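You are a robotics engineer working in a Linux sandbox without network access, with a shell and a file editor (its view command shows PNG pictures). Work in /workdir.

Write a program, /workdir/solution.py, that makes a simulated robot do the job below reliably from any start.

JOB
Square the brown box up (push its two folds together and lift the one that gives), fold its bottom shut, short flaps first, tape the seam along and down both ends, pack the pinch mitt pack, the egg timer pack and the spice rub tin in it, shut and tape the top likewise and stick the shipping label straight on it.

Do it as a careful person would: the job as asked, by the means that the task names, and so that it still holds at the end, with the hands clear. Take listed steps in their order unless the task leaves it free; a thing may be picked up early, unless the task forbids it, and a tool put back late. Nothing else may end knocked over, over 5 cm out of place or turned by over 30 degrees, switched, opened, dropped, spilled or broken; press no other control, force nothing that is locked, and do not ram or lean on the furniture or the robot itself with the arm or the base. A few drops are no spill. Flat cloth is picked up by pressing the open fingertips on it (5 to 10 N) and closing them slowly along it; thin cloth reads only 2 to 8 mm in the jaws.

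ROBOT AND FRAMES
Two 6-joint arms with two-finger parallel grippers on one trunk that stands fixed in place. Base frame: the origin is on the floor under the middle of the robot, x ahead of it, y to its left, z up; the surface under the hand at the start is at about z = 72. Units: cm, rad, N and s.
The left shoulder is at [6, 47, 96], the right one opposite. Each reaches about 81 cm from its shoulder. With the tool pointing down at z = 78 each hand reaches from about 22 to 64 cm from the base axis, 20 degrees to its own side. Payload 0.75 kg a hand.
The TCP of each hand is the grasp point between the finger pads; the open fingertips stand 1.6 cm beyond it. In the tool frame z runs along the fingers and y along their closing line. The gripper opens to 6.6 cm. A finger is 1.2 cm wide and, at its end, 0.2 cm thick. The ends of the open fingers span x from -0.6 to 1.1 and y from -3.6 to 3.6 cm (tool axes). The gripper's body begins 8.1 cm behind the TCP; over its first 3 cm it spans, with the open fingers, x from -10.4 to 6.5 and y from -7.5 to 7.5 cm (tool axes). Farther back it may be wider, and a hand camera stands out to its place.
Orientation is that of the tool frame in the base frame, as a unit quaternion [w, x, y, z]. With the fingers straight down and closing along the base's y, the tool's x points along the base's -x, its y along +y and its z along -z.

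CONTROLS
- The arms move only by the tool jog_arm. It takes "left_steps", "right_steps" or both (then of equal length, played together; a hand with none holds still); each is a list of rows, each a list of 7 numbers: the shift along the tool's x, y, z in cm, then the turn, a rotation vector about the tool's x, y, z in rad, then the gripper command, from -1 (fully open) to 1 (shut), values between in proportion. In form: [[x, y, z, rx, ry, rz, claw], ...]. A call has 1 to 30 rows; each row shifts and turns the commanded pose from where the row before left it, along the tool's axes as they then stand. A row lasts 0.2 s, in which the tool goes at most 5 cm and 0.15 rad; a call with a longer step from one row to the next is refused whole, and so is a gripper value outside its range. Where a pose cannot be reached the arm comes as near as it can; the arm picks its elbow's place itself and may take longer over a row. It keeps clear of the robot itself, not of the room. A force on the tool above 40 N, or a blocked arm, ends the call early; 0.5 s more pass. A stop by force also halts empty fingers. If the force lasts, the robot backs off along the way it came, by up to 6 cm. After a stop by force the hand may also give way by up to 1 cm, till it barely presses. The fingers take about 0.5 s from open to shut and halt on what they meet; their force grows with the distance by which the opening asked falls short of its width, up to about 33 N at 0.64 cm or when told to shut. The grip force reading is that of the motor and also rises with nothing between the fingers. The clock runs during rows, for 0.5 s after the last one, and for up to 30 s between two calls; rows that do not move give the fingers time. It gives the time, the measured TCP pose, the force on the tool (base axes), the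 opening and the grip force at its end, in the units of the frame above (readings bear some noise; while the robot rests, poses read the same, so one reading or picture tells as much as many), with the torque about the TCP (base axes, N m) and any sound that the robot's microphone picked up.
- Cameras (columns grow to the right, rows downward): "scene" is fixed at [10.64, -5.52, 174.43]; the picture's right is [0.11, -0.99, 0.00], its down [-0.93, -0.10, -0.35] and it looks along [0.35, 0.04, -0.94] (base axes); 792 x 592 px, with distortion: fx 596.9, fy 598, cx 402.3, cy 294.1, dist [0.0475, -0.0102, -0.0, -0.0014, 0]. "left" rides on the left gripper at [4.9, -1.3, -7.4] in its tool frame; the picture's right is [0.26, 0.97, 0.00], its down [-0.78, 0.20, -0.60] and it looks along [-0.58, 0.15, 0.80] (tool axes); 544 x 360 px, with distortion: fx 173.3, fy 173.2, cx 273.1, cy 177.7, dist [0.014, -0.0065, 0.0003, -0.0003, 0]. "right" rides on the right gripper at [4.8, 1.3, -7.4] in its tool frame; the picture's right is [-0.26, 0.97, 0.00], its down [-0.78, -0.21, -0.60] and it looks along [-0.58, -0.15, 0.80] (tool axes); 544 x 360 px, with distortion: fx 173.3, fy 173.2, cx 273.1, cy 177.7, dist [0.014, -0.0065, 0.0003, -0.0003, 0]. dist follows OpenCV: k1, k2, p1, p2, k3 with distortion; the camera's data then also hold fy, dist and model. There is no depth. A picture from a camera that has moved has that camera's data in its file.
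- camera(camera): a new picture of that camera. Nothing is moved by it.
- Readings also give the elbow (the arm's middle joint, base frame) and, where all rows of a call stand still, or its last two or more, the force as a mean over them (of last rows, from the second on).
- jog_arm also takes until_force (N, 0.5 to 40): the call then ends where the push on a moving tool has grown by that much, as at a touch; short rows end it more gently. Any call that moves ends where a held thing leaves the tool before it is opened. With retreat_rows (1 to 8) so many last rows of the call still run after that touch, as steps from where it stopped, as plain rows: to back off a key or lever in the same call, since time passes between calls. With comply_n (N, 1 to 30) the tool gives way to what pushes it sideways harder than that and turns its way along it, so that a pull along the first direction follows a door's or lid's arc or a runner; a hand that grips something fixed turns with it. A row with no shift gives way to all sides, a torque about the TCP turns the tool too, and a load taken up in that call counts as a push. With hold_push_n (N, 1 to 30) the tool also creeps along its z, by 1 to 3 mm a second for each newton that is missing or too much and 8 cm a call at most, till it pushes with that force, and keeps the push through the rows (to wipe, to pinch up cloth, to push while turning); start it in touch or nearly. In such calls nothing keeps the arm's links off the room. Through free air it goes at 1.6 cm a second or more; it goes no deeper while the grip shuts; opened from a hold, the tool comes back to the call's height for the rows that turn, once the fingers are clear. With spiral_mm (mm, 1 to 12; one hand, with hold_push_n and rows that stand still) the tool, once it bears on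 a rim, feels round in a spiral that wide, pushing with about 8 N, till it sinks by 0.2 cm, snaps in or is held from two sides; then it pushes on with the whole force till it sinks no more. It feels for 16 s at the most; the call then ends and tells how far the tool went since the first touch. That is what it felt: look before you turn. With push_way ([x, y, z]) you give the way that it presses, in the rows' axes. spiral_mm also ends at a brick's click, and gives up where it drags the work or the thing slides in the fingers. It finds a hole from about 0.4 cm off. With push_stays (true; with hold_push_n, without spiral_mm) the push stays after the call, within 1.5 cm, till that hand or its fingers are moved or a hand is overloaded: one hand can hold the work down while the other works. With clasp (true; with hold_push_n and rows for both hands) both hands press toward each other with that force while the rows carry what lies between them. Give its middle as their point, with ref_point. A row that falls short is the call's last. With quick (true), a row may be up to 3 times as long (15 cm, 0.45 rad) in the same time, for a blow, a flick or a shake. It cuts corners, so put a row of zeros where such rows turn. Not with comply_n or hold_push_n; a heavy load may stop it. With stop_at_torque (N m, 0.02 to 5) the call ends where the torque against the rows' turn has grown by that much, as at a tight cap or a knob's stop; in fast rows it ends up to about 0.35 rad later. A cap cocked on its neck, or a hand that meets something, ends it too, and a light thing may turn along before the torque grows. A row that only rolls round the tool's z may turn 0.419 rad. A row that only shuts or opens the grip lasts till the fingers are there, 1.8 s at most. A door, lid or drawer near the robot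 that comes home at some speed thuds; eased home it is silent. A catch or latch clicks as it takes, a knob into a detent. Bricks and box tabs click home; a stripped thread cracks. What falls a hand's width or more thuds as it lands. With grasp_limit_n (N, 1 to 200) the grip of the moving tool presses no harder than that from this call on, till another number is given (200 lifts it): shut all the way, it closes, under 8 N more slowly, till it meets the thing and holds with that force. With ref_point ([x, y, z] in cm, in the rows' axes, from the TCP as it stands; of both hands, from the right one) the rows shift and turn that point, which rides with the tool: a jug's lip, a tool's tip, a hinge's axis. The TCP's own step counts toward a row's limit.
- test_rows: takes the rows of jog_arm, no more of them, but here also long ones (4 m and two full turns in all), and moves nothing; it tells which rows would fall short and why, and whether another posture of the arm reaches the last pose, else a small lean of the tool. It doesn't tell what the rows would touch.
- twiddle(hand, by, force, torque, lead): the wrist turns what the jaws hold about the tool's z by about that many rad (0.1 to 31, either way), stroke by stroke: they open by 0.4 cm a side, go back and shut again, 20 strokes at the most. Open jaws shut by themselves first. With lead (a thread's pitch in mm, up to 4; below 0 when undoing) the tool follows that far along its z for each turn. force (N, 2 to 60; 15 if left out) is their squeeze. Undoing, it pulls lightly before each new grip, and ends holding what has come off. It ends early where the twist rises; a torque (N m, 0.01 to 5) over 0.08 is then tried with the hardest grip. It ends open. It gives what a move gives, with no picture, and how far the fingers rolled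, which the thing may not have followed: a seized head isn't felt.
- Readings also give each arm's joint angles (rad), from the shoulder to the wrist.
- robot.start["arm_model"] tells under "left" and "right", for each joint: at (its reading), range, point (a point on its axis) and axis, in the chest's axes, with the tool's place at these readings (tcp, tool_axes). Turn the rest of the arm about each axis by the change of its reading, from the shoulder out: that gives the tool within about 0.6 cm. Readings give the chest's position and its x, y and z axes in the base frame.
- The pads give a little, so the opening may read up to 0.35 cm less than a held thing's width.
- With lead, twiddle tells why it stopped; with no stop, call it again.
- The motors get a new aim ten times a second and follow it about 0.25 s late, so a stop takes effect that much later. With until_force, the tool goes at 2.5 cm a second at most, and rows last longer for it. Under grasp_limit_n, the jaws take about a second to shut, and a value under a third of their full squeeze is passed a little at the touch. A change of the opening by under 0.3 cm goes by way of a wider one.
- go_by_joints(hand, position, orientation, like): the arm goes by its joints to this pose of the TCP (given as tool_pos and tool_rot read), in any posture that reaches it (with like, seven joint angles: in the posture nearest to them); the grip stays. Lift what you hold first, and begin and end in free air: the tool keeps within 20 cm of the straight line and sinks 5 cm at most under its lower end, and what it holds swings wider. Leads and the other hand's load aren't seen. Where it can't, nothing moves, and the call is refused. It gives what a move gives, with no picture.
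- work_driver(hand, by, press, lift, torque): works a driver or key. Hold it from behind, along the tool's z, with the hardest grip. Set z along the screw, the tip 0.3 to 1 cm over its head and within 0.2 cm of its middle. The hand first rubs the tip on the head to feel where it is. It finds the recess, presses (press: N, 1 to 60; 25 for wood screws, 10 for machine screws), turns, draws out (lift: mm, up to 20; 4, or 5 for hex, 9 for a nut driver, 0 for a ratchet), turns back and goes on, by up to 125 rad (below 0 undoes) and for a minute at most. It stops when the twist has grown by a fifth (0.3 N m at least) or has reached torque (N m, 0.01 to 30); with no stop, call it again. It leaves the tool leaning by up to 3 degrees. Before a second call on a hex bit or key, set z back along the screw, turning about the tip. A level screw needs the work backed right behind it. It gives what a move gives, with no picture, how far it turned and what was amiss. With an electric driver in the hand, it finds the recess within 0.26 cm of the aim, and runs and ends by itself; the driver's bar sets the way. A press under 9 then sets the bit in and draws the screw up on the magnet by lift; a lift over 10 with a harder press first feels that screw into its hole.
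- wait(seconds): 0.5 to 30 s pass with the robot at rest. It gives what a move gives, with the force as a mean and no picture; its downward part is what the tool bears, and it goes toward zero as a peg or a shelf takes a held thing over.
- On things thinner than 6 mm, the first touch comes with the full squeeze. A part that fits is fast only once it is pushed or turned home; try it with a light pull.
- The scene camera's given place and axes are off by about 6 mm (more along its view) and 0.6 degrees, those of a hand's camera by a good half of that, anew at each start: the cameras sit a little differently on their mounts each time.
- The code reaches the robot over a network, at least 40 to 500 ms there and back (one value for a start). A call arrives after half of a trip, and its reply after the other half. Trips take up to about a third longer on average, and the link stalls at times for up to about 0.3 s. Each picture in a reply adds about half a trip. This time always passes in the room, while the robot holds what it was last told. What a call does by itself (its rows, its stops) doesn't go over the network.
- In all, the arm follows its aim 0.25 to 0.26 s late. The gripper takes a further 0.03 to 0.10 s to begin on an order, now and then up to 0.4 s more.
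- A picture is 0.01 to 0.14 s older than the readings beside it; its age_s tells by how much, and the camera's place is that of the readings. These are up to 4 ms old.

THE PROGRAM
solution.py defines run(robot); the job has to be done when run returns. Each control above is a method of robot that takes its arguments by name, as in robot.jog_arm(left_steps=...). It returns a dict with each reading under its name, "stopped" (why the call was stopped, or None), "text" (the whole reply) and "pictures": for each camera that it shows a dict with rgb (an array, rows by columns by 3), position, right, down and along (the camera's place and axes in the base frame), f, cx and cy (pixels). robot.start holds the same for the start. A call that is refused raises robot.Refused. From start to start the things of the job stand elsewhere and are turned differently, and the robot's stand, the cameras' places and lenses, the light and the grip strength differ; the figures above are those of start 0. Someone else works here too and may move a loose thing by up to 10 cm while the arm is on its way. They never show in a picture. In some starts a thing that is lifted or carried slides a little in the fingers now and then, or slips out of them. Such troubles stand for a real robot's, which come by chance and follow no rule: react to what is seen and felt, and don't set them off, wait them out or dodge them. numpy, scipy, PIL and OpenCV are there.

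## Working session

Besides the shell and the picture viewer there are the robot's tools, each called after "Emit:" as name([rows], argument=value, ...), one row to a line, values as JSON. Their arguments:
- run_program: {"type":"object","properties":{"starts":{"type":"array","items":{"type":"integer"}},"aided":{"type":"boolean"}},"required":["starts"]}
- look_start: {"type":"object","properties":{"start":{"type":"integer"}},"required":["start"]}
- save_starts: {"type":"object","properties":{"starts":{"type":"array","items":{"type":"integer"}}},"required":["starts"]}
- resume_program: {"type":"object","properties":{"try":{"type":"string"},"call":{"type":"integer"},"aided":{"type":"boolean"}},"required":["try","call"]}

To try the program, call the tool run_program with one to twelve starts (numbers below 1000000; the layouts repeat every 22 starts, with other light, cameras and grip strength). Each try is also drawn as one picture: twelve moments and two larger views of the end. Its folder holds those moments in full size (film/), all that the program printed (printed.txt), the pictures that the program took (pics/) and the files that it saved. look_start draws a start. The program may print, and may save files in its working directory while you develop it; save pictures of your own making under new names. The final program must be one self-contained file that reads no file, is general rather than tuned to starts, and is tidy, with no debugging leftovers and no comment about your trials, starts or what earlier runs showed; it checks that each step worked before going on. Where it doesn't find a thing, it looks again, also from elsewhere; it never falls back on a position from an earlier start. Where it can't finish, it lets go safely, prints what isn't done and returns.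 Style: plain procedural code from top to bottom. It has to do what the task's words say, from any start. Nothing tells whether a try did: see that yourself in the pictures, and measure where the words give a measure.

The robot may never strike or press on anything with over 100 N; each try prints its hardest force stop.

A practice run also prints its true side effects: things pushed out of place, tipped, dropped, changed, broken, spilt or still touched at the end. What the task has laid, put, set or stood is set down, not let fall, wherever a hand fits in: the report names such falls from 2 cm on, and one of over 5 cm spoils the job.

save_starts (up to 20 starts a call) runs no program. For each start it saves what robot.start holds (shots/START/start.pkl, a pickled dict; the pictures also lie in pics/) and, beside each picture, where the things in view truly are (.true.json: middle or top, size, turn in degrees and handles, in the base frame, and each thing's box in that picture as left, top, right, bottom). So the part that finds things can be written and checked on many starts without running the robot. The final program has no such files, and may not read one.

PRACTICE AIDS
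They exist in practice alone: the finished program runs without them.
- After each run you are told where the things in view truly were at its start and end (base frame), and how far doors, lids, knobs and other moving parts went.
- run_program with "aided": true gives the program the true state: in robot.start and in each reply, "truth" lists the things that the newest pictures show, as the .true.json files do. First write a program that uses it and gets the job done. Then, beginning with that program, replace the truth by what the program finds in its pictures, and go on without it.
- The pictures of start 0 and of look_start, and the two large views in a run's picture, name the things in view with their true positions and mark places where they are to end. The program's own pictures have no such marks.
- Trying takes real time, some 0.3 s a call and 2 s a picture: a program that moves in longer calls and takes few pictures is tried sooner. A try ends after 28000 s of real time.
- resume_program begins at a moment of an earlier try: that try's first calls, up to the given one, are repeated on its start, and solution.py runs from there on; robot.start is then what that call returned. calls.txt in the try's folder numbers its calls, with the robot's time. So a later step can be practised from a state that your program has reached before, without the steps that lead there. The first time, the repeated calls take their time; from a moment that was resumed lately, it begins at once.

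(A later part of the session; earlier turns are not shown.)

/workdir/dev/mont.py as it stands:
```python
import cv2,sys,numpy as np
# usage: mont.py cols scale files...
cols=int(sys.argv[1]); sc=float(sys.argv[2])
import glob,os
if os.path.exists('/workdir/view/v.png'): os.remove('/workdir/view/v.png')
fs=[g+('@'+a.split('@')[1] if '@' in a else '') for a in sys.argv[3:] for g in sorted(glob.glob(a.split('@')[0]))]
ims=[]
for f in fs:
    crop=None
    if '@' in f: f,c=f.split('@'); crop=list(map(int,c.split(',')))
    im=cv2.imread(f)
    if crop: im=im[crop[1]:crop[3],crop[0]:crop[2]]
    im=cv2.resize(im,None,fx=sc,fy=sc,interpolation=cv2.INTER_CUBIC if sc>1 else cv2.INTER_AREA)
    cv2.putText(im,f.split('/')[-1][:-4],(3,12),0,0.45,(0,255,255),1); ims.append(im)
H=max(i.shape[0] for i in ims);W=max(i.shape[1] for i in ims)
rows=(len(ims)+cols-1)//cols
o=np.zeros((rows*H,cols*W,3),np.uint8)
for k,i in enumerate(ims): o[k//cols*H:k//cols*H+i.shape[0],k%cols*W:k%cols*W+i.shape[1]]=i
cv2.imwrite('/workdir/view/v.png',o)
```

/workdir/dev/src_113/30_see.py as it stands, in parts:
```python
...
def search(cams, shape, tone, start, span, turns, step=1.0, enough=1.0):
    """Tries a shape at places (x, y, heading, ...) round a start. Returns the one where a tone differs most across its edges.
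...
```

View /workdir/view/v.png

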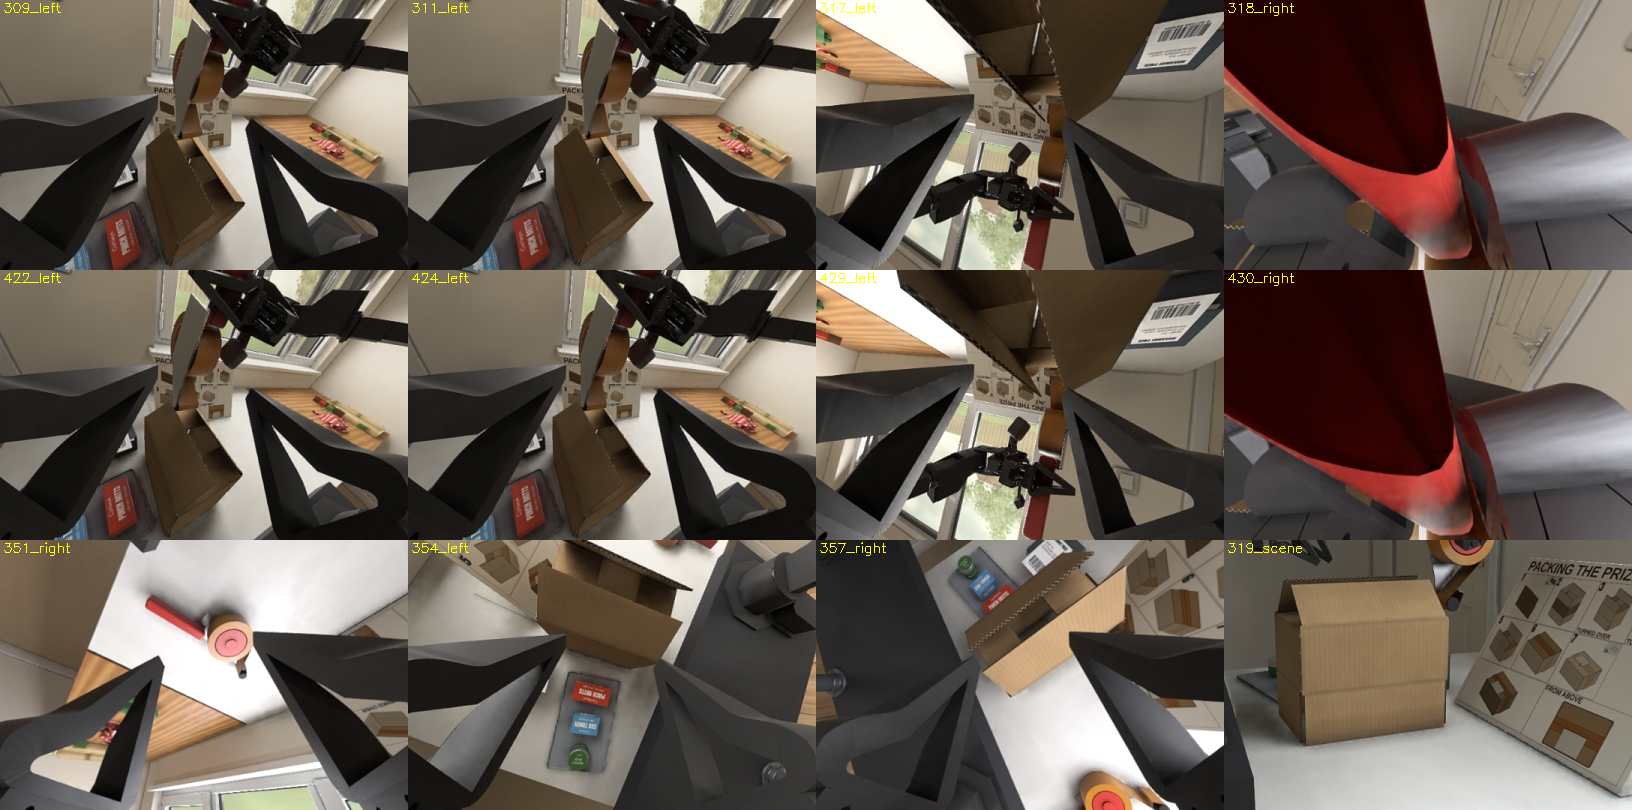

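```bash
cd /workdir && sed -n 150,309p src/55_box.py; cat src/37_boxsee.py; python3 dev/mont.py 3 0.9 runs/113_start394/pics/{249,253,258,259,278,281}_*.png
```

```text
    """Turns the box over its far edge between both hands, and stands it about so far ahead."""
    def ease_at(goal):
        stops = turning_stops(S['box'][:3], goal, *measures)
        return 0.3 + min(best_option(*clasp_plan(hand, stops))[0] for hand in HANDS)

    def swing(place, goal):
        clasp_along(turning_stops(place, goal, *measures), ((2, 0.6), (5, 1), (8, 1), (10, 1), (11, 0.6), (12, 0.6)))

    turn_box(best_place(V(x, max(S['box'][1], -15), 0), (x, x - 1.5), range(-20, -10), (0, 6), ease_at), stance, swing)


def stand_on_end():
    quarter_turn('on its end', 40, HIGH + FLAP + 0.1, LONG, 8, 1.35)


def stand_upright():
    quarter_turn('upright', 37, LONG, HIGH + 0.4, 3.5)


def slide_box(goal):
    """Pinches a long flap with the right hand and slides the box to a place, keeping it off what stands around."""
    start, rim, around = S['box'][:3], RIMS[S['stance']], room(['table', 'box'])

    def route(aside):
        stops = [start, start + aside, goal + aside, goal]
        return [a + (b - a) * k / 8 for a, b in zip(stops, stops[1:]) for k in range(1, 9) if (b - a).any()]

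    def free(aside):
        return min(2, *[clearance(footprint(at), around) for at in route(aside)[2:-2]]) - 0.05 * np.linalg.norm(aside)

    places = route(max((V(x, y, 0) for x in (0, 2) for y in (0, -1.5, -3, -4.5, -6, 2)), key=free))

    def pinch(at, side, height=0.0):
        middle, _, across = box_axes(at)
        return middle - across * 8.2 + UP * (rim + FLAP - 1.6 + height), frame(-UP, side * across)

    def way(side):
        return [pinch(start, side, 5), pinch(start, side)] + [pinch(at, side) for at in places] + [pinch(goal, side, 5)]

    side, q = choose('right', way, (1, -1), ['box'], 5.0)
    travel('right', q, 5.0)
    check_box_unmoved()
    settle('right')
    move(right=way(side)[1], step=1.2)
    set_grip('right', 0)
    check_grip('right', 'flap', 0.1, 1.5)
    move(right=way(side)[2:-1], step=1.0, twist=0.08)
    show('slid', ['right'])
    set_grip('right', 4.0)
    move(right=way(side)[-1], step=1.5)


def bring_box(goal, within=1.2, degrees=3):
    """Slides the box, as often as it takes, to a place."""
    for _ in range(3):
        off = S['box'][:3] - goal
        if np.hypot(*off[:2]) < within and abs(off[2]) < np.radians(degrees):
            return
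        (slide_box if S['box'][6:].max() < np.radians(15) else shove_box)(goal)
        find_box((np.r_[goal, S['box'][3:]], S['stance']), (S['box'], S['stance']))


def flap_push(place, rim, short, hand, style, angle, off=0.0):
    """The tool pose with the fingertips on a flap that is folded by this angle, or so far off it."""
    (middle, along, across), (roll, aside) = box_axes(place), style
    outward = (along if short else -across) * SIDE[hand]
    flap, face = UP * cosd(angle) - outward * sind(angle), outward * cosd(angle) + UP * sind(angle)
    if short:
        hinge, radius = outward * np.interp(angle, (90, 155), (12, 11.5)) + UP * (rim - 0.6), 4.2
    else:
        hinge, radius = outward * 8 + UP * (rim - 0.2), np.interp(angle, (0, 12, 45, 90), (7.2, 6.5, 5.5, 5.8))
    R = frame(leaning(-outward, np.interp(angle, (0, 150), (50, 15)) if short else 45), np.cross(outward, UP))
    return at_tip(middle + hinge + np.cross(UP, outward) * aside + flap * radius + face * (0.75 + off), R @ rz(np.radians(roll)))


FOLDS = {True: (0, 15, 30, 45, 60, 90, 120, 155), False: (0, 6, 12, 18, 24, 30, 37, 45, 55, 65, 77, 91)}


def fold_plan(place, rim, short, hand):
    """The arguments of choose for one hand's part in folding the short or the long flaps.

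    On a short flap the hand is rolled and set aside, so that its body goes down between the standing long flaps.
    """
    def way(style):
        pushes = [flap_push(place, rim, short, hand, style, *stop) for stop in [(0, 3), (0, 2)] + [(a,) for a in FOLDS[short]]]
        return [shifted(pushes[0], UP * 4)] + pushes[1:]

    if short:
        return hand, way, ((145, -1.2), (-145, 1.2), (30, 0.5), (-30, -0.5)), ['box'], 1.0
    return hand, way, ((0, 0), (180, 0)), ['box'], 3.0


def fold_ease(place, rim, short):
    return min(best_option(*fold_plan(place, rim, short, hand))[0] for hand in HANDS)


def short_flap_place(rim):
    wanted = V(38, np.clip(S['box'][1], -15, -10), np.radians(-88))
    return best_place(wanted, (35, 36.5, 38), range(-21, -7), (-88, -82, -76, -70), lambda place: fold_ease(place, rim, True))


def fold(short):
    """Folds the short or the long pair of flaps, one with each hand, and holds them till the creases have set.

    The short flaps are bent well past shut, so that they stay down; the long ones come back to half shut.
    On these the fingertips slide toward the hinges as they push, which presses the box on the table.
    """
    place, rim, angles, styles = S['box'][:3], RIMS[S['stance']], FOLDS[short], {}

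    def pushing(hand, *stop):
        return flap_push(place, rim, short, hand, styles[hand], *stop)

    for hand in HANDS:
        plan = fold_plan(place, rim, short, hand)
        styles[hand], q = choose(*plan)
        travel(hand, q, plan[-1])
    check_box_unmoved()
    move(**both(lambda hand: pushing(hand, 0, 2)), step=1.5)
    settle(*HANDS)
    for last, angle in zip(angles[:1] + angles, angles):
        move(**both(lambda hand: [pushing(hand, a) for a in np.linspace(last, angle, 4)[1:]]), step=0.6)
        bear_up(*HANDS, reach=0 if short else np.interp(angle, (37, 55, 75), (3.3, 1.0, 0)))
    th('folded')
    relax(*HANDS)
    if short and max(pose(hand)[0][2] - aim(hand)[0][2] for hand in HANDS) > 2:
        raise Trouble('a short flap does not go down')
    S['robot'].wait(seconds=30)
    back = (135, 115, 95, 75) if short else (75, 55, 40)
    move(**both(lambda hand: [pushing(hand, a) for a in back] + [pushing(hand, back[-1], 11 if short else 5)]), step=1.5)


def fold_short_flaps():
    rim = RIMS[S['stance']]
    if S['goes']:
        find_box((S['box'], S['stance']))
    if fold_ease(S['box'], rim, True) < 0.25 or abs(S['box'][0] - 37) > 4.5:
        bring_box(short_flap_place(rim), 1.5, 5)
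    fold(True)
    if find_box(*[(np.r_[S['box'][:4], np.radians([*short, 0, 0])], S['stance']) for short in ((90, 90), (0, 90), (90, 0))]):
        raise Trouble('a short flap still stands')


def fold_short_top_flaps():
    """Turns the box on the same way round as before, which brings the flap for the label to the left hand's side."""
    if S['box'][2] > -np.pi / 4:
        S['box'][2] -= np.pi
        bring_box(short_flap_place(RIMS['upright']), 1.5, 5)
    fold_short_flaps()


def fold_long_flaps():
    if S['goes']:
        find_box((S['box'], S['stance']))
        if S['box'][6:].max() < np.radians(15):
            fold_short_flaps()
    bring_box(taping_place(RIMS[S['stance']]), 1.2 + S['goes'], 3 + 2 * S['goes'])
    fold(False)
    find_box(*[(np.r_[S['box'][:4], np.radians([90, 90, *long])], S['stance']) for long in ((50, 50), (10, 50), (50, 10), (10, 10))])
    if S['box'][6:].min() < np.radians(35):
        raise Trouble('a long flap does not stay half shut')


# ---------------------------------------------------------------- finding the opened box
# Its numbers: its place, its skew, and how far the two short and the two long flaps of its open end are folded.

LONG, WIDE, HIGH, FLAP = 12.4, 8.4, 5.05, 8.2  # half the outer length, width and wall height; a flap's length
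WALLS = prism(V((12, -8.4, 0), (12.4, -8, 0), (12.4, 8, 0), (12, 8.4, 0), (-12, 8.4, 0), (-12.4, 8, 0), (-12.4, -8, 0),
                (-12, -8.4, 0)), -HIGH, HIGH, 0.9)
SHORT_FLAP, LONG_FLAP = (prism(rectangle(0, 0.4, -half, half), 0, 8.1, 0.9) for half in (7.7, 11.7))
HINGES = ((SHORT_FLAP, np.pi, 12, 4.68), (SHORT_FLAP, 0, 12, 4.68), (LONG_FLAP, np.pi / 2, 8, HIGH), (LONG_FLAP, -np.pi / 2, 8, HIGH))
# How the box is turned, how high its middle is, and how far the flaps of its other end are folded.
STANCES = {'on its side': (turn((1, 0, 0), 90), WIDE, 0), 'upside down': (np.eye(3), HIGH + 8.1, 0),
           'on its end': (turn((0, 1, 0), -90), LONG, 90), 'upright': (np.eye(3), HIGH + 0.4, 90)}


def box_axes(place):
    """The box's middle on the table, its long axis and its cross axis."""
    along = rz(place[2])[:, 0]
    return V(place[0], place[1], TABLE), along, np.cross(UP, along)


def box_parts(numbers, stance):
    """The walls and the flaps as placed solids."""
    turned, height, shut = STANCES[stance]
    skew = V((1, np.sin(numbers[3]), 0), (0, np.cos(numbers[3]), 0), (0, 0, 1))
    R, at = rz(numbers[2]) @ turned @ skew, V(numbers[0], numbers[1], TABLE + height)
    if stance == 'on its side':
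        at += R[:, 1] * 8 - UP * 8
    parts = [(WALLS, R, at)]
    for end, angles in ((R, numbers[4:8]), (R * V(1, 1, -1), np.radians([shut] * 4))):
        for (flap, heading, out, up), angle in zip(HINGES, angles):
            parts.append((flap, end @ rz(heading) @ ry(-angle), at + end @ rz(heading) @ V(out, 0, up)))
    return parts


def box_shape(stance):
    return lambda numbers: outline(box_parts(numbers, stance))


def box_numbers(place, short=0, long=0, skew=0):
    return np.r_[place[:3], np.radians([skew, short, short, long, long])]


def note_box(numbers, stance):
    S['box'], S['stance'] = numbers, stance
    R, at = standing(numbers)
    points = (outline(box_parts(numbers, stance))[0] - at) @ R
    S['room']['box'] = [block(at + R @ (points.min(0) + points.max(0)) / 2, np.ptp(points, axis=0), R)]


def fit_box(cams, numbers, stance, most=24):
    shape = box_shape(stance)
    numbers = search(cams, shape, CARD, numbers, 12, turns(most, 4), 1.2)
    numbers, match = refined(cams, shape, CARD, numbers, (1, 1, 0.1, 0.06, 0.1, 0.1, 0.1, 0.1))
    return match * (0.5 + 0.5 * contrast(cams, shape(numbers), CARD, 1)), numbers, stance


def find_box(*guesses):
    """Looks at the box with all cameras and notes it. Tells which of the guesses (numbers, stance) is right.

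    The first guess is the one expected; another has to fit clearly better.
    """
    note_box(*guesses[0])
    for distance, heading, most in ((27, 105, 24), (33, 130, 48)):
        middle = S['room']['box'][0][0]
        cams = [watch(hand, middle, distance, -heading * SIDE[hand]) for hand in HANDS] + [look('scene')]
        fits = [fit_box(cams, *guess, most) for guess in guesses]
        best = int(np.argmax([fit[0] - 0.05 * (i > 0) for i, fit in enumerate(fits)]))
        told('box', fits[best][1], *[fit[0] for fit in fits])
        if fits[best][0] > 0.5:
            note_box(*fits[best][1:])
            return best
    raise Trouble('the box is not to be seen as it should stand')


def check_box_unmoved():
    check_unmoved('box', box_shape(S['stance']), CARD, S['box'])
```

View /workdir/view/v.png

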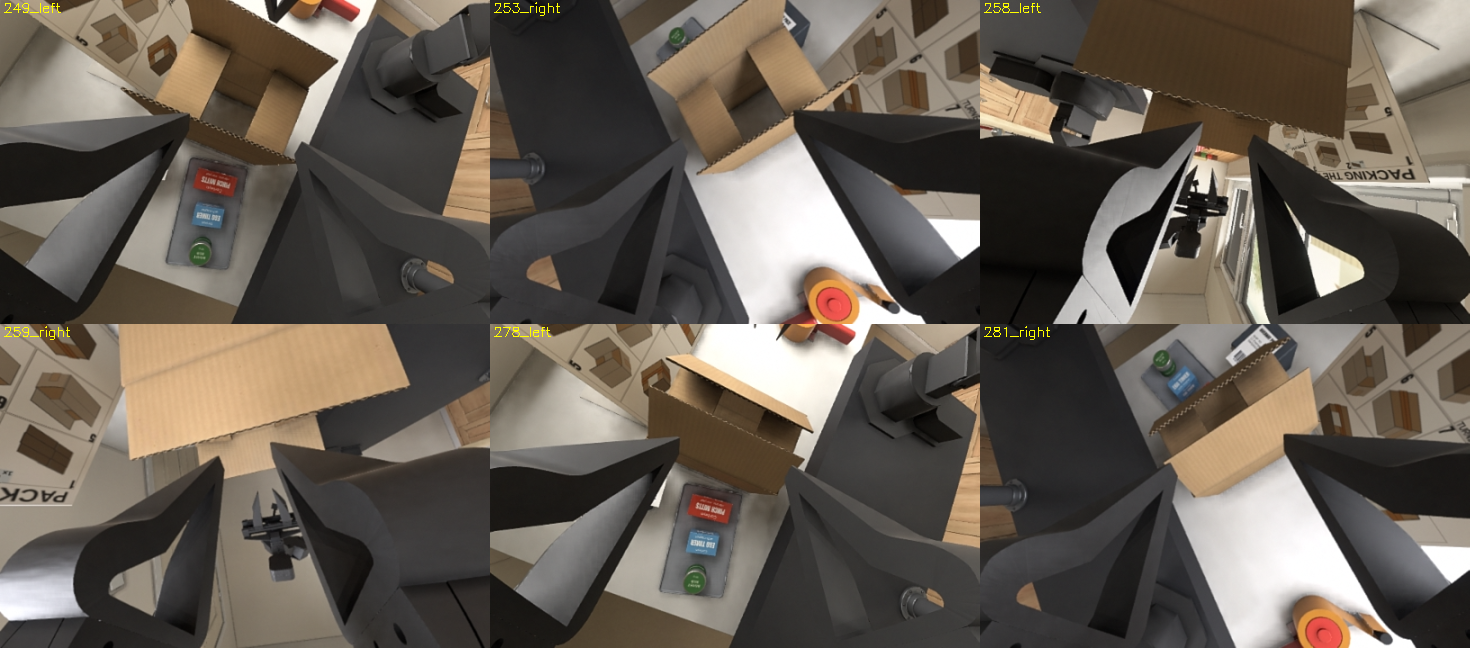

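```bash
cd /workdir && cat > dev/t115.py <<'EOF'
import re,glob,sys
for f in sorted(glob.glob('runs/1[01]*_start*/log.txt')+glob.glob('runs/09*_start*/log.txt')):
    t=open(f).read()
    for m in re.finditer(r'=== (5|14) .*?(?====|\Z)',t,re.S):
        s=m.group(0); k='b' if m.group(1)=='5' else 't'
        fo=re.search(r'# folded.*',s)
        if not fo: continue
        g=lambda l:[ (re.search(x+k+r'f:(-?\d+)',l) or [0,'?'])[1] for x in 'fb']
        lag=re.findall(r'folded \[\d+\] (\w) tip .*? lag (\[.*?\]).*? F (\[.*?\])',s)
        saw=[l for l in s[fo.end():].split('\n') if 'saw' in l and ' box ' in l]
        if not saw: continue
        est=re.search(r'\] (\[[^\]]*\]) ERR',saw[0])[1]
        print(f.split('/')[1],k,'max',*g(fo.group(0)),'rest',*g(saw[0]),'est',est,*[' '.join(x) for x in lag[-2:]])
EOF
python3 dev/t115.py | sed 's/  */ /g' | awk 'NR%2==0 || $4<89 || $5<89' | cut -c1-170 | tail -60
```

```text
092_start100 t max 89 71 rest 53 43 est [ 0. 88. 84. 44. 53.] l [ 0.13 -0.47 1.35] [-8. 10. 8.] r [0.4 0. 0.47] [-8. -4. 9.]
092_start101 b max 84 78 rest 51 47 est [ 1. 84. 81. 47. 51.] l [ 0.06 -0.41 1.08] [-4. 6. 7.] r [0.11 0.14 0.61] [ 3. 1. 10.]
092_start101 t max 84 74 rest 50 45 est [ 0. 87. 81. 45. 50.] l [ 0.34 -0.47 1.3 ] [-6. 10. 8.] r [0.37 0.2 0.65] [-6. -3. 8.]
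092_start102 b max 87 81 rest 53 50 est [ 1. 84. 85. 51. 53.] l [ 0.36 -0.26 1.06] [-1. 4. 8.] r [ 0.27 -0.05 0.5 ] [ 1. -2. 10.]
092_start102 t max 88 80 rest 53 49 est [-0. 89. 88. 51. 54.] l [ 0.27 -0.24 1.07] [-8. 12. 7.] r [0.08 0.12 0.3 ] [-4. -5. 8.]
092_start103 b max 84 77 rest 51 46 est [ 0. 88. 82. 45. 51.] l [ 0.13 -0.53 1.55] [-8. 10. 4.] r [0.1 0.14 0.57] [ 3. -1. 9.]
092_start103 t max 82 78 rest 49 47 est [-0. 88. 84. 47. 49.] l [ 0.25 -0.2 1.27] [-8. 10. 7.] r [0.35 0.27 0.61] [-5. -4. 8.]
092_start105 b max 82 81 rest 50 50 est [ 1. 88. 83. 52. 50.] l [-0.1 -0.16 1.19] [-2. 4. 8.] r [0.03 0.34 0.68] [2. 0. 9.]
092_start105 t max 84 82 rest 51 50 est [ 0. 88. 87. 51. 51.] l [ 0.34 -0.26 1.04] [-8. 12. 8.] r [0.21 0.17 0.38] [-6. -4. 8.]
092_start108 b max 90 84 rest 53 51 est [ 0. 88. 83. 51. 53.] l [ 0.15 -0.3 1. ] [-3. 5. 7.] r [0.31 0.41 0.63] [ 3. 1. 11.]
092_start108 t max 89 86 rest 53 52 est [-0. 87. 82. 52. 53.] l [ 0.35 -0.15 0.7 ] [-11. 16. 8.] r [0.37 0.14 0.67] [-1. -2. 9.]
092_start109 b max 84 77 rest 51 47 est [ 0. 84. 82. 46. 51.] l [-0.12 -0.38 1.21] [ 1. -2. 9.] r [-0.01 0.24 0.5 ] [2. 1. 8.]
092_start109 t max 82 75 rest 49 45 est [-0. 89. 82. 46. 49.] l [ 0.38 -0.3 1.34] [-7. 9. 8.] r [0.36 0.39 0.65] [-2. -2. 10.]
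092_start90 b max 86 80 rest 52 49 est [ 1. 84. 84. 48. 52.] l [ 0.03 -0.3 1.16] [-6. 6. 8.] r [0.19 0.05 0.47] [ 1. -1. 9.]
092_start90 t max 87 80 rest 52 48 est [ 0. 88. 87. 48. 52.] l [ 0.34 -0.38 1.08] [-4. 6. 7.] r [0.24 0. 0.36] [-6. -4. 8.]
092_start91 b max 87 84 rest 53 51 est [ 0. 88. 83. 52. 53.] l [-0.11 -0.19 0.77] [-1. 2. 8.] r [-0.1 0.03 0.34] [ 1. -0. 10.]
092_start91 t max 88 80 rest 52 48 est [ 0. 87. 88. 50. 52.] l [ 0.29 -0.13 1.03] [-10. 12. 8.] r [0.02 0.13 0.21] [-10. -7. 9.]
092_start92 b max 86 83 rest 52 50 est [ 1. 87. 83. 50. 52.] l [ 0.04 -0.16 0.91] [-8. 9. 7.] r [0.11 0.11 0.35] [ 2. -1. 9.]
092_start92 t max 83 79 rest 49 48 est [-0. 88. 87. 48. 49.] l [ 0.38 -0.33 1.19] [-8. 11. 8.] r [0.16 0.16 0.53] [-5. -2. 8.]
092_start93 b max 85 78 rest 52 47 est [ 1. 84. 82. 47. 52.] l [ 0.09 -0.41 1.24] [-6. 7. 7.] r [0.16 0.16 0.51] [1. 0. 9.]
092_start93 t max 83 76 rest 50 46 est [-0. 87. 82. 46. 50.] l [ 0.32 -0.52 1.26] [-9. 11. 8.] r [0.36 0.33 0.64] [-5. -1. 8.]
095_start103 b max 85 80 rest 51 49 est [-0. 88. 82. 48. 51.] l [ 0.12 -0.33 1.09] [ 3. -2. 9.] r [-0.02 0.12 0.42] [ 0. -1. 9.]
095_start103 t max 82 80 rest 49 49 est [-1. 89. 83. 49. 49.] l [ 0.05 -0.3 0.98] [-11. 13. 8.] r [0.12 0.27 0.57] [-5. -4. 8.]
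095_start117 b max 90 88 rest 53 53 est [ 0. 88. 83. 53. 53.] l [0.05 0.02 0.7 ] [-12. 15. 5.] r [ 0.21 -0.27 0.43] [ 0. -3. 10.]
095_start117 t max 88 88 rest 53 53 est [ 0. 88. 87. 54. 53.] l [ 0.48 -0.04 0.52] [-10. 14. 7.] r [ 0.31 -0.15 0.47] [-6. -6. 8.]
095_start119 b max 87 78 rest 53 48 est [ 1. 88. 83. 51. 53.] l [ 0.08 -0.25 1.01] [-0. 1. 8.] r [ 0.17 -0.02 0.19] [-1. -2. 8.]
095_start119 t max 83 77 rest 50 47 est [ 0. 88. 84. 49. 50.] l [ 0.1 -0.39 1.05] [-8. 11. 8.] r [0.22 0.32 0.53] [-5. -4. 8.]
095_start120 b max 83 86 rest 51 51 est [ 0. 88. 88. 55. 52.] l [ 0.07 -0.15 0.7 ] [-11. 15. 5.] r [-0.04 0.08 0.25] [ 2. -2. 10.]
095_start120 t max 82 82 rest 49 49 est [ 0. 88. 88. 51. 49.] l [0.27 0. 0.98] [-12. 16. 8.] r [0.21 0.16 0.36] [-7. -5. 8.]
095_start123 b max 88 75 rest 53 46 est [ 1. 84. 81. 46. 53.] l [-0.08 -0.29 1.25] [-1. 2. 7.] r [0.09 0.03 0.49] [2. 1. 9.]
095_start123 t max 88 73 rest 53 44 est [-0. 88. 82. 44. 53.] l [ 0.35 -0.48 1.37] [-8. 8. 8.] r [0.47 0.1 0.51] [-5. -4. 9.]
095_start124 b max 85 82 rest 52 50 est [ 0. 88. 84. 52. 52.] l [ 0.06 -0.4 1.03] [1. 1. 9.] r [-0.07 0.01 0.43] [ 1. -2. 9.]
095_start124 t max 83 78 rest 50 48 est [ 0. 88. 87. 48. 50.] l [ 0.49 -0.37 1.32] [-8. 11. 8.] r [0.34 0.2 0.57] [-7. -4. 8.]
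095_start125 b max 87 85 rest 53 51 est [ 1. 88. 87. 53. 53.] l [-0.05 -0.29 0.58] [-11. 14. 5.] r [-0. 0.02 0.41] [ 1. -1. 9.]
095_start125 t max 85 80 rest 51 49 est [-0. 88. 87. 49. 52.] l [ 0.36 -0.03 0.92] [-9. 11. 8.] r [0.27 0.06 0.47] [-4. -5. 8.]
095_start127 b max 82 75 rest 50 46 est [ 1. 84. 83. 48. 49.] l [ 0.18 -0.39 1.49] [ 1. -1. 8.] r [0.2 0.32 0.67] [ 1. -0. 9.]
095_start127 t max 84 75 rest 50 45 est [ 0. 88. 84. 47. 50.] l [ 0.3 -0.47 1.44] [-8. 10. 8.] r [0.06 0.22 0.46] [ 1. -0. 8.]
095_start128 b max 90 78 rest 53 48 est [ 1. 88. 82. 48. 54.] l [-0.09 -0.47 1.07] [-1. 2. 8.] r [-0.05 0.11 0.32] [ 1. -2. 10.]
095_start128 t max 85 72 rest 51 44 est [-0. 88. 84. 44. 52.] l [ 0.43 -0.32 1.58] [-5. 7. 8.] r [0.49 0.2 0.68] [-2. -2. 9.]
095_start131 b max 90 79 rest 53 48 est [ 0. 82. 83. 48. 53.] l [-0.13 -0.37 0.96] [-6. 9. 6.] r [0.02 0.02 0.49] [ 0. -3. 10.]
095_start131 t max 90 76 rest 53 46 est [ 0. 88. 84. 45. 53.] l [ 0.06 -0.41 1.15] [-9. 12. 8.] r [0.13 0.19 0.39] [-6. -4. 8.]
095_start90 b max 87 81 rest 53 49 est [ 0. 87. 84. 49. 53.] l [-0. -0.33 1.06] [ 0. -2. 8.] r [0.17 0.06 0.4 ] [ 1. -2. 9.]
095_start90 t max 84 80 rest 50 49 est [ 0. 88. 87. 49. 50.] l [ 0.32 -0.13 1.02] [-8. 12. 8.] r [0.36 0.22 0.68] [-6. -4. 9.]
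099_start103 b max 83 79 rest 50 48 est [-0. 88. 82. 48. 50.] l [ 0.13 -0.23 1.19] [0. 2. 8.] r [0.01 0.11 0.62] [ 3. -0. 9.]
099_start90 b max 86 83 rest 52 50 est [ 0. 88. 85. 50. 52.] l [-0.03 -0.26 1.01] [-9. 11. 5.] r [0.22 0.14 0.52] [ 1. -2. 9.]
101_start349 b max 90 80 rest 53 49 est [ 0. 88. 82. 48. 53.] l [ 0.2 -0.36 1.13] [-4. 7. 6.] r [ 0.3 -0.14 0.48] [ 1. -3. 10.]
112_start135 b max 85 83 rest 52 51 est [ 1. 85. 84. 53. 53.] l [ 0.11 -0.28 1.07] [-2. 4. 8.] r [0.17 0.01 0.48] [ 2. -0. 10.]
112_start135 t max 82 85 rest 50 51 est [ 0. 89. 88. 51. 52.] l [ 0.55 -0.16 1.15] [-9. 12. 8.] r [0.2 0.09 0.43] [-5. -4. 9.]
112_start141 b max 89 87 rest 53 53 est [ 0. 84. 84. 55. 54.] l [-0.01 -0.15 0.63] [-8. 11. 7.] r [ 0.22 -0.15 0.38] [ 1. -2. 10.]
112_start141 t max 81 86 rest 49 52 est [ 0. 88. 84. 50. 52.] l [ 0.5 -0.19 1.12] [-8. 13. 9.] r [0.66 0.1 0.6 ] [-5. -5. 8.]
112_start145 b max 85 78 rest 51 48 est [ 1. 84. 81. 47. 51.] l [-0.17 -0.46 1.41] [ 1. -2. 10.] r [-0.13 0.14 0.26] [ 0. -2. 10.]
112_start145 t max 75 82 rest 46 49 est [ 0. 84. 82. 46. 49.] l [ 0.39 -0.39 1.52] [-5. 7. 9.] r [0.21 0.41 0.52] [-5. -2. 9.]
112_start147 b max 88 82 rest 53 50 est [ 1. 84. 82. 49. 53.] l [ 0.29 -0.26 0.92] [-5. 10. 7.] r [ 0.43 -0. 0.48] [ 2. -3. 9.]
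112_start147 t max 79 86 rest 48 52 est [ 0. 87. 83. 48. 52.] l [ 0.37 -0.11 1.12] [-9. 14. 7.] r [ 0.22 -0. 0.52] [-5. -4. 9.]
112_start149 b max 88 81 rest 53 50 est [ 1. 84. 87. 53. 53.] l [ 0.03 -0.32 1.09] [-0. 2. 8.] r [ 0.03 -0.06 0.37] [ 0. -2. 8.]
112_start149 t max 81 87 rest 49 52 est [ 0. 89. 88. 51. 52.] l [ 0.17 -0.38 0.95] [-9. 13. 7.] r [0.05 0.24 0.36] [-6. -4. 9.]
112_start152 b max 83 80 rest 50 48 est [ 0. 88. 82. 48. 50.] l [-0.09 -0.56 1.14] [-11. 14. 4.] r [0.1 0.28 0.52] [ 3. -0. 10.]
112_start152 t max 73 80 rest 44 48 est [-0. 88. 83. 44. 48.] l [ 0.39 -0.3 1.57] [-8. 12. 8.] r [0.39 0.26 0.74] [ 1. -2. 8.]
114_start387 b max 86 80 rest 52 48 est [ 1. 84. 84. 48. 53.] l [ 0.01 -0.33 1.2 ] [-7. 10. 4.] r [0.06 0.15 0.36] [ 1. -1. 9.]
114_start394 b max 81 74 rest 49 45 est [ 1. 84. 87. 54. 50.] l [-0.14 -0.57 1.32] [-3. 4. 8.] r [0.07 0.28 0.51] [2. 2. 9.]
```

```bash
cd /workdir && python3 dev/mont.py 4 1.1 $(for n in 260 282 319 358 371 391 431 461 486 525 553 596; do echo runs/113_start394/pics/${n}_scene.png@190,130,550,420; done)
```

```text
(no output)
```

View /workdir/view/v.png

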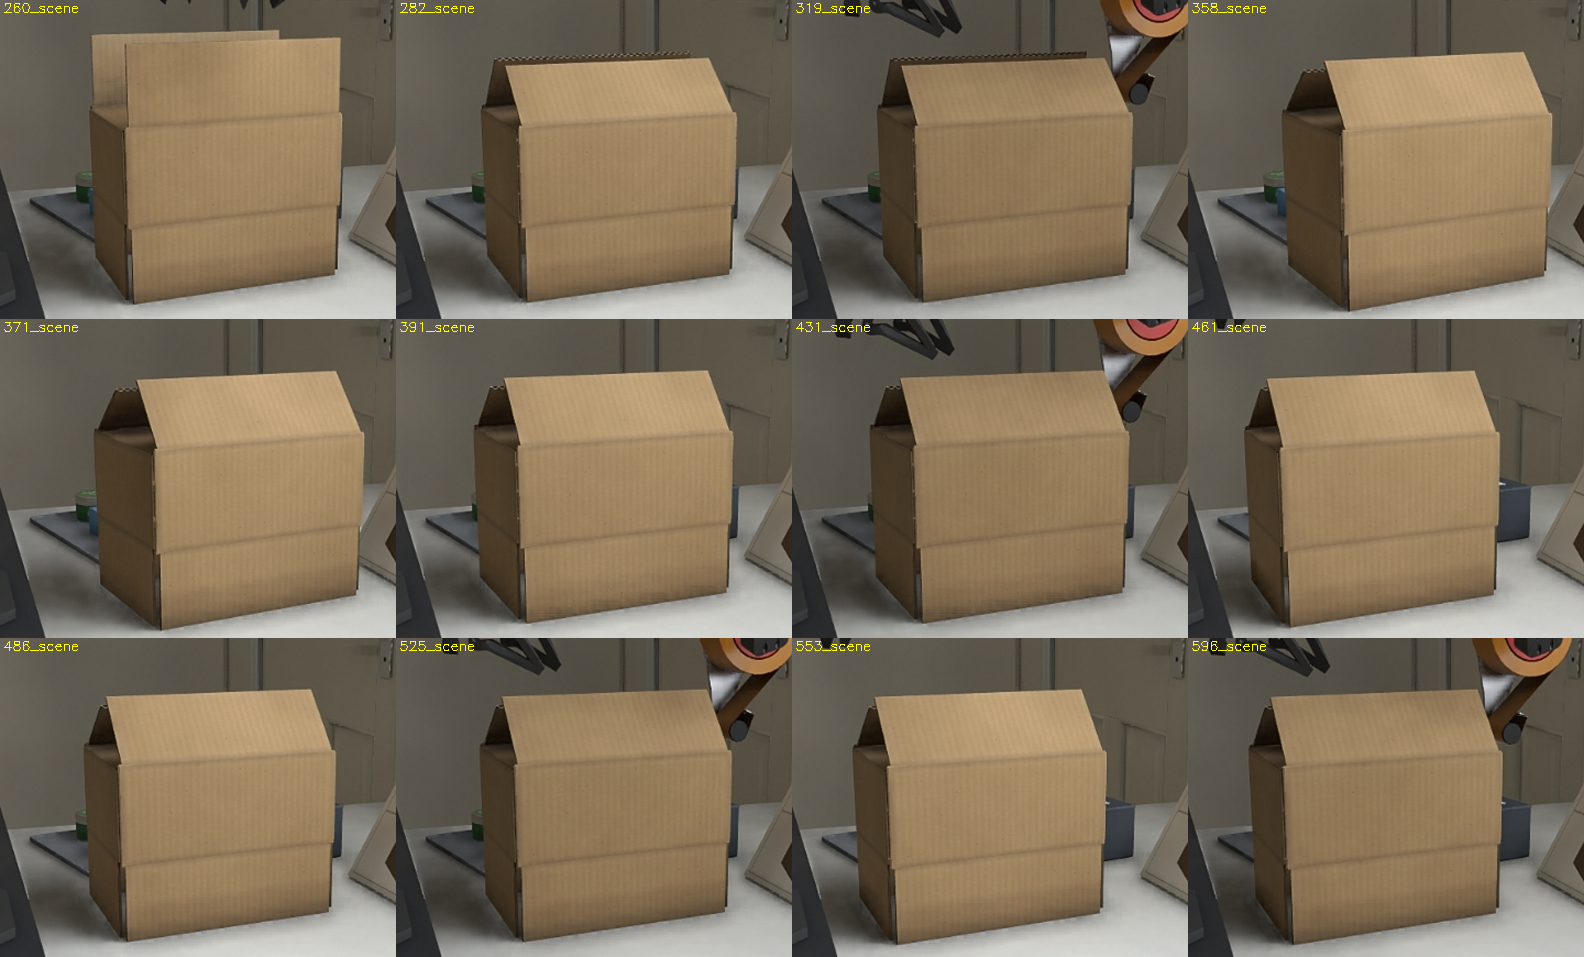

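```bash
cd /workdir && sed -n 1,215p src/30_see.py; cat dev/load.py
```

```text
# ---------------------------------------------------------------- cameras

FINGER_PARTS = (((0.1, 0, 1.7), (1.5, 0.3, 1.7), (3.0, 0, -4.3), (2.9, 1.6, -4.3), (-1.4, 0, -5.5), (-0.5, 0, -6.6)),
                ((3.6, 0, -5.0), (3.3, 2.2, -4.5), (3.4, 2.4, -6.0), (3.0, 0, -6.7), (-0.5, 0, -6.7), (2.8, 2.0, -6.9)))
WARM_WHITE = V(1.025, 1, 0.955)


def project(cam, points):
    d = np.asarray(points, float) - cam['position']
    z = np.maximum(d @ cam['along'], 0.05)
    x, y = np.clip(d @ cam['right'] / z, -6, 6), np.clip(d @ cam['down'] / z, -6, 6)
    k1, k2, p1, p2 = cam['dist'][:4]
    r2 = np.minimum(x * x + y * y, 3.8)
    radial = 1 + k1 * r2 + k2 * r2 * r2
    return np.stack([cam['cx'] + cam['f'] * (x * radial + 2 * p1 * x * y + p2 * (r2 + 2 * x * x)),
                     cam['cy'] + cam['fy'] * (y * radial + p1 * (r2 + 2 * y * y) + 2 * p2 * x * y)], -1)


def sample(image, pixels):
    pixels = np.asarray(pixels, np.float32)
    if pixels.ndim == 2:
        return sample(image, pixels[None])[0]
    return cv2.remap(image, pixels[..., 0], pixels[..., 1], cv2.INTER_LINEAR)


def nudged(cam, by):
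    """The camera shifted by by[:3] and turned by by[3:] about its pivot (for a hand, the TCP)."""
    R = rot(by[3:6])
    return dict(cam, position=cam['pivot'] + by[:3] + R @ (cam['position'] - cam['pivot']),
                right=R @ cam['right'], down=R @ cam['down'], along=R @ cam['along'])


def hand_error(hand, q, error):
    """The shift and turn from a hand camera's given pose to its real one."""
    (p0, R0), (p, R) = forward(hand, q), true_pose(hand, q, error)
    return np.r_[p + R @ error[12:15] - p0, rotvec(R @ rot(error[15:18]) @ R0.T)]


def arm_balls(hand):
    """Middles and radii of balls that cover an arm."""
    elbow, wrist, p, R = arm_points(hand, joints(hand))
    links = ((shoulder(hand), elbow, 4.5), (elbow, wrist, 3.8), (wrist, p - R[:, 2] * 12, 3.8),
             (p + R @ V(0, -6, -9.5), p + R @ V(0, 6, -9.5), 3.2), (p + R @ V(5, 0, -9), p + R @ V(-8, 0, -12.5), 3.6))
    balls = [(a + (b - a) * t, radius) for a, b, radius in links for t in np.linspace(0, 1, 9)]
    return balls + [(p + R @ V(0.3, side * (gap(hand) / 2 + t), 1 - 8 * t), 0.9 + 2 * t)
                    for side in (-1, 1) for t in np.linspace(0, 1, 8)]


def without_cast(name, cam):
    """A smoothed picture without the colour cast that the white table has shown in this camera so far."""
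    soft = cv2.GaussianBlur(cam['rgb'].astype(np.float32), (0, 0), 0.7)
    spots = V(*[(x, y, TABLE) for x in range(25, 60, 2) for y in range(-50, 40, 2)])
    pixels = project(cam, spots)
    colours = sample(soft, pixels)[(sample(cam['free'], pixels) > 0.5) & ((spots - cam['position']) @ cam['along'] > 3)]
    if len(colours) > 100:
        table = colours[(colours[:, 2] > 0.65 * np.percentile(colours[:, 2], 90)) & (colours.max(1) < 248)] + 1
        if len(table) > 20:
            S['casts'][name].append(np.median(table / table[:, 1:2], 0) / WARM_WHITE)
    cast = np.median(S['casts'][name] or [np.ones(3)], 0)
    return np.minimum(soft / cast, 255 / cast.max()).astype(np.float32)


def prepared(name, picture):
    """A picture with its colour planes, what the arms leave free of it, and its corrected camera."""
    cam = {key: picture[key] for key in ('rgb', 'position', 'right', 'down', 'along', 'f', 'fy', 'cx', 'cy', 'dist')}
    free = np.ones(cam['rgb'].shape[:2], np.uint8)
    for middle, radius in [ball for hand in HANDS if hand != name for ball in arm_balls(hand)]:
        depth = (middle - cam['position']) @ cam['along']
        if depth > radius:
            cv2.circle(free, project(cam, middle).astype(int).tolist(), int(cam['f'] * radius / depth), 0, -1)
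    if name == 'scene':
        cam['pivot'], correction = cam['position'], S['error']['scene']
    else:
        p, R = read_pose(name)
        for side in (-1, 1):
            for part in FINGER_PARTS:
                corners = (V(*part) + V(0, gap(name) / 2, 0)) * V(1, side, 1) @ R.T + p
                cv2.fillConvexPoly(free, cv2.convexHull(project(cam, corners).astype(np.int32)), 0)
        cam.update(pivot=p, joints=joints(name))
        correction = hand_error(name, cam['joints'], S['error'][name])
    cam['free'] = cv2.erode(free, np.ones((7, 7), np.uint8), borderValue=0).astype(np.float32)
    cam['soft'] = without_cast(name, cam)
    cam['hsv'] = cv2.cvtColor(cam['soft'] / 255, cv2.COLOR_RGB2HSV)
    return dict(nudged(cam, correction), name=name, given=cam, pivot=cam['pivot'] + correction[:3])


def look(name):
    return prepared(name, S['robot'].camera(camera=name)['pictures'][name])


def bearing(hand, point):
    """The heading (degrees) from a point to a hand's shoulder."""
    return np.degrees(np.arctan2(*(shoulder(hand) - point)[1::-1]))


def watch(hand, target, distance=24, heading=None, rises=(65, 50, 80, 35), sides=(1, -1)):
    """Takes a hand to where its camera sees a point well, if it can from this heading (degrees), and takes a picture."""
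    if heading is None:
        heading = bearing(hand, target)

    def way(style):
        swing, rise, side = style
        back = rz(np.radians(heading + swing))[:, 0]
        z = leaning(-back, 90 - rise)
        return [(target - z * distance, frame(z, side * np.cross(UP, back)) @ ry(0.27))]

    styles = itertools.product((0, 25, -25, 50, -50, 90, -90, 180), rises, sides)
    q, other = best_option(hand, way, styles, (), 6.6)[2], HANDS[hand == 'left']
    if q is not None and S['grip'][other] > 0 and clearance(arm_cloud(hand, q, 6.6), other_arm(hand)) < 3:
        park(other)
    travel(hand, q, 6.6)
    S['watcher'] = hand
    return look(hand)


def coloured(hues, pale, dark=0.08, glare=0.0):
    """A function that tells for each pixel how well it has a hue in this range and is neither paler nor darker.

    Bright pixels may be paler by so much glare.
    """
    def tone(cam):
        h, s, v = np.moveaxis(cam['hsv'], -1, 0)
        return ((h - hues[0]) % 360 <= (hues[1] - hues[0]) % 360) * np.clip((s + glare * v - pale) / 0.1, 0, 1) * (v > dark)
    return tone


def bright(cam):
    return np.clip(np.log(cam['hsv'][..., 2] + 0.02) / 1.6 + 1, 0, 1)


def dim(cam):
    return 1 - bright(cam)


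RED, BLUE, GREEN = coloured((340, 19), 0.18), coloured((185, 230), 0.18, glare=0.1), coloured((68, 160), 0.17, glare=0.13)
CARD, LIT_CARD, ORANGE = coloured((20, 52), 0.19, 0.16), coloured((20, 52), 0.19, 0.45), coloured((20, 45), 0.5, 0.2)


def edge_points(edges, spacing=0.6):
    """Points along edges (start, end, further directions), with each one's tangent and those directions."""
    rows = []
    for a, b, *directions in edges:
        a, b = V(*a), V(*b)
        n = max(1, round(np.linalg.norm(b - a) / spacing))
        rows += [(a + (b - a) * t, unit(b - a), *directions) for t in (np.arange(n) + 0.5) / n]
    return np.array(rows).transpose(1, 0, 2)


def rectangle(x0, x1, y0, y1):
    return V((x0, y0, 0), (x1, y0, 0), (x1, y1, 0), (x0, y1, 0))


def circle(middle, radius):
    return V(*[(middle[0] + radius * cosd(a), middle[1] + radius * sind(a), 0) for a in range(0, 360, 15)])


def prism(ring, low, high, spacing=0.6):
    """An upright convex solid: its edge points with the normals of the faces that meet there, and its planes."""
    following = np.roll(ring, -1, 0)
    sides = [unit(np.cross(b - a, UP)) for a, b in zip(ring, following)]
    edges = []
    for i, (a, b) in enumerate(zip(ring, following)):
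        edges += [(a + UP * low, b + UP * low, sides[i], -UP), (a + UP * high, b + UP * high, sides[i], UP),
                  (a + UP * low, a + UP * high, sides[i - 1], sides[i])]
    return edge_points(edges, spacing), V(*sides, UP, -UP), np.r_[(sides * ring).sum(1), high, -low]


def cuboid(size, spacing=0.6):
    return prism(rectangle(-size[0] / 2, size[0] / 2, -size[1] / 2, size[1] / 2), 0, size[2], spacing)


def sideways(cam, points, tangents, outward):
    """Unit steps outward from an edge, square to the line of sight."""
    step = np.cross(points - cam['position'], tangents)
    return step * (np.sign((step * outward).sum(1)) / (np.linalg.norm(step, axis=1) + 1e-9))[:, None]


def pierced(part, origin, ways, farthest):
    """Which of the rays from an origin meet a placed solid within so many times their length."""
    (_, normals, levels), R, at = part
    normals = normals @ np.linalg.inv(R)
    speed = ways @ normals.T + 1e-12
    meets = (levels - normals @ (origin - at)) / speed
    enters, leaves = np.where(speed < 0, meets, 0).max(1), np.where(speed > 0, meets, np.inf).min(1)
    return enters < np.minimum(leaves, farthest)


def outline(parts, screens=()):
    """The shape of placed solids (solid, axes, place) of one colour: their joint outline, where no screen hides it."""
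    points = np.vstack([solid[0][0] @ R.T + at for solid, R, at in parts])
    tangents, first, second = np.concatenate([solid[0][1:] @ R.T for solid, R, _ in parts], 1)

    def seen_by(cam):
        view = points - cam['position']
        seen = (first * view).sum(1) * (second * view).sum(1) < 0
        beside = view + 0.4 * sideways(cam, points, tangents, first + second)
        for part in parts:
            seen &= ~pierced(part, cam['position'], beside, np.inf)
        for part in screens:
            seen &= ~pierced(part, cam['position'], view, 0.99)
        return seen

    return points, tangents, first + second, seen_by


def rim(solid, R, at):
    """The shape of those top edges of a placed solid whose side faces a camera sees."""
    points, tangents, sides, _ = solid[0][:, solid[0][3, :, 2] == 1] @ R.T
    points = points + at
    return points, tangents, R[:, 2] - sides, lambda cam: (sides * (points - cam['position'])).sum(1) < -2


def joined(*shapes):
    return (*[np.vstack(group) for group in list(zip(*shapes))[:3]], lambda cam: np.hstack([shape[3](cam) for shape in shapes]))

import glob,pickle,json,sys,time
for f in sorted(glob.glob('/workdir/src/*.py')): exec(compile(open(f).read(),f,'exec'))
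np.set_printoptions(precision=2, suppress=True, linewidth=170)
def TT(st):
    T={}
    for s in (st,(st+22)%44):
        if s>39: continue
        for c in ('left','right','scene'):
            for t in json.load(open(f'/workdir/shots/{s}/pics/000_{c}.true.json'))['things']: T.setdefault(t['name'],t)
    return T
class FakeRobot: pass
S['casts']={'left':[],'right':[],'scene':[]}
def fake(st):
    r=FakeRobot(); r.start=pickle.load(open(f'/workdir/shots/{st}/start.pkl','rb')); S.clear(); begin(r); return r
def shot(path):
    pic,T,rd,err,se=pickle.load(open(path,'rb'))
    if isinstance(se,dict): S.update(se); pic['rgb']=cv2.imread(path[:-3]+'png')[:,:,::-1].copy()
    S.update(reading=rd,error=err)
    if 'scene' not in err: err['scene']=se if se is not None else np.zeros(6)
    return prepared(path.split('_')[-1][:-4],pic),T
def rectify(cam,origin,a,b,ar,br,k=30):
    u,v=np.meshgrid(np.arange(ar[0],ar[1],1/k),np.arange(br[1],br[0],-1/k))
    im=cv2.remap(cam['rgb'],*[np.ascontiguousarray(x) for x in np.moveaxis(project(cam,origin+u[...,None]*a+v[...,None]*b).astype(np.float32),-1,0)],cv2.INTER_CUBIC)[:,:,::-1].copy()
    for x in range(int(np.ceil(ar[0])),int(ar[1])+1):
        for y in range(int(np.ceil(br[0])),int(br[1])+1):
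            cv2.circle(im,(int((x-ar[0])*k),int((br[1]-y)*k)),2 if x%5==0 and y%5==0 else 1,(255,255,0) if x%5==0 or y%5==0 else (0,200,0),-1)
        if x%5==0: cv2.putText(im,str(x),(int((x-ar[0])*k),12),0,0.45,(255,0,0))
    for y in range(int(np.ceil(br[0])),int(br[1])+1):
        if y%5==0: cv2.putText(im,str(y),(0,int((br[1]-y)*k)),0,0.45,(255,0,0))
    return im
def note(*a): pass
def told(*a): pass
def true_flat(T):
    if 'brown box' in T: b=T['brown box']; return V(*b['centre'][:2],np.radians(b['yaw']))
    scene=prepared('scene',S['robot'].start['pictures']['scene'])
    return fit_edges([scene], flat_shape, search_flat(scene), (3, 3, 0.1), card_mask, (12, 8, 5, 3, 2))[0]
def true_room(T):
    for n in SIZES:
        t=T[n]; note_thing(n,V(*t['centre'][:2],np.radians(t['yaw']),72.4))
    if 'prize tray' in T:
        t=T['prize tray']; S['room']['tray']=[block(t['centre'],t['size'],rz(np.radians(t['yaw'])))]
    t=T['shipping label']; h=np.radians(t['yaw']+90); S['room']['feeder']=[block(V(*t['centre'])+rz(h)[:,0]*2.6-UP*3.8,(11.8,12,7.5),rz(h))]
    if 'red tape gun' in T: t = T['red tape gun']; note_gun(V(*t['centre'][:2], np.radians(t['yaw'])))
    t=T.get('box leaflet')
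    if t: S['room']['leaflet']=[block(t['centre'],t['size'],rz(np.radians(t['yaw'])))]
    else: del S['room']['leaflet']
def RUN(st): return sorted(glob.glob(f'/workdir/runs/*_start{st}/truth.pk'))[-1][:-9]
def TR(st): return pickle.load(open(RUN(st)+'/truth.pk','rb'))
HAVE=sorted({int(f.split('start')[1].split('/')[0]) for f in glob.glob('/workdir/runs/*/truth.pk')})
def overlay(cam,shape,tone,size=260,pad=1.25):
    P,Tg,O,seen=shape; use=seen(cam)&((P-cam['position'])@cam['along']>2); px=project(cam,P)
    tgt,nrm,good,free=find_edges(cam,P,Tg,O,2,tone(cam).astype(np.float32),cam['free'])
    hit=good&(np.abs(((px-tgt)*nrm).sum(1))<1)
    q=np.clip(px[use],0,cam['rgb'].shape[1::-1]) if use.any() else V((0,0),(100,100)); c=(q.max(0)+q.min(0))/2; k=size/max((q.max(0)-q.min(0)).max()*pad,30)
    im=cam['rgb'][:,:,::-1].copy(); im[cam['free']<0.5]//=2
    im=cv2.warpAffine(im,V((k,0,size/2-k*c[0]),(0,k,size/2-k*c[1])),(size,size),flags=cv2.INTER_CUBIC)
    for p,h,f in zip(px[use],hit[use],free[use]): cv2.circle(im,((p-c)*k+size/2).astype(int).tolist(),1,(0,255,0) if h else (255,0,255) if f else (255,128,0),-1)
    return im
def sheet(ims,cols):
    ims=ims+[0*ims[0]]*(-len(ims)%cols)
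    cv2.imwrite('/workdir/view/v.png',np.vstack([np.hstack(ims[i:i+cols]) for i in range(0,len(ims),cols)]))
```

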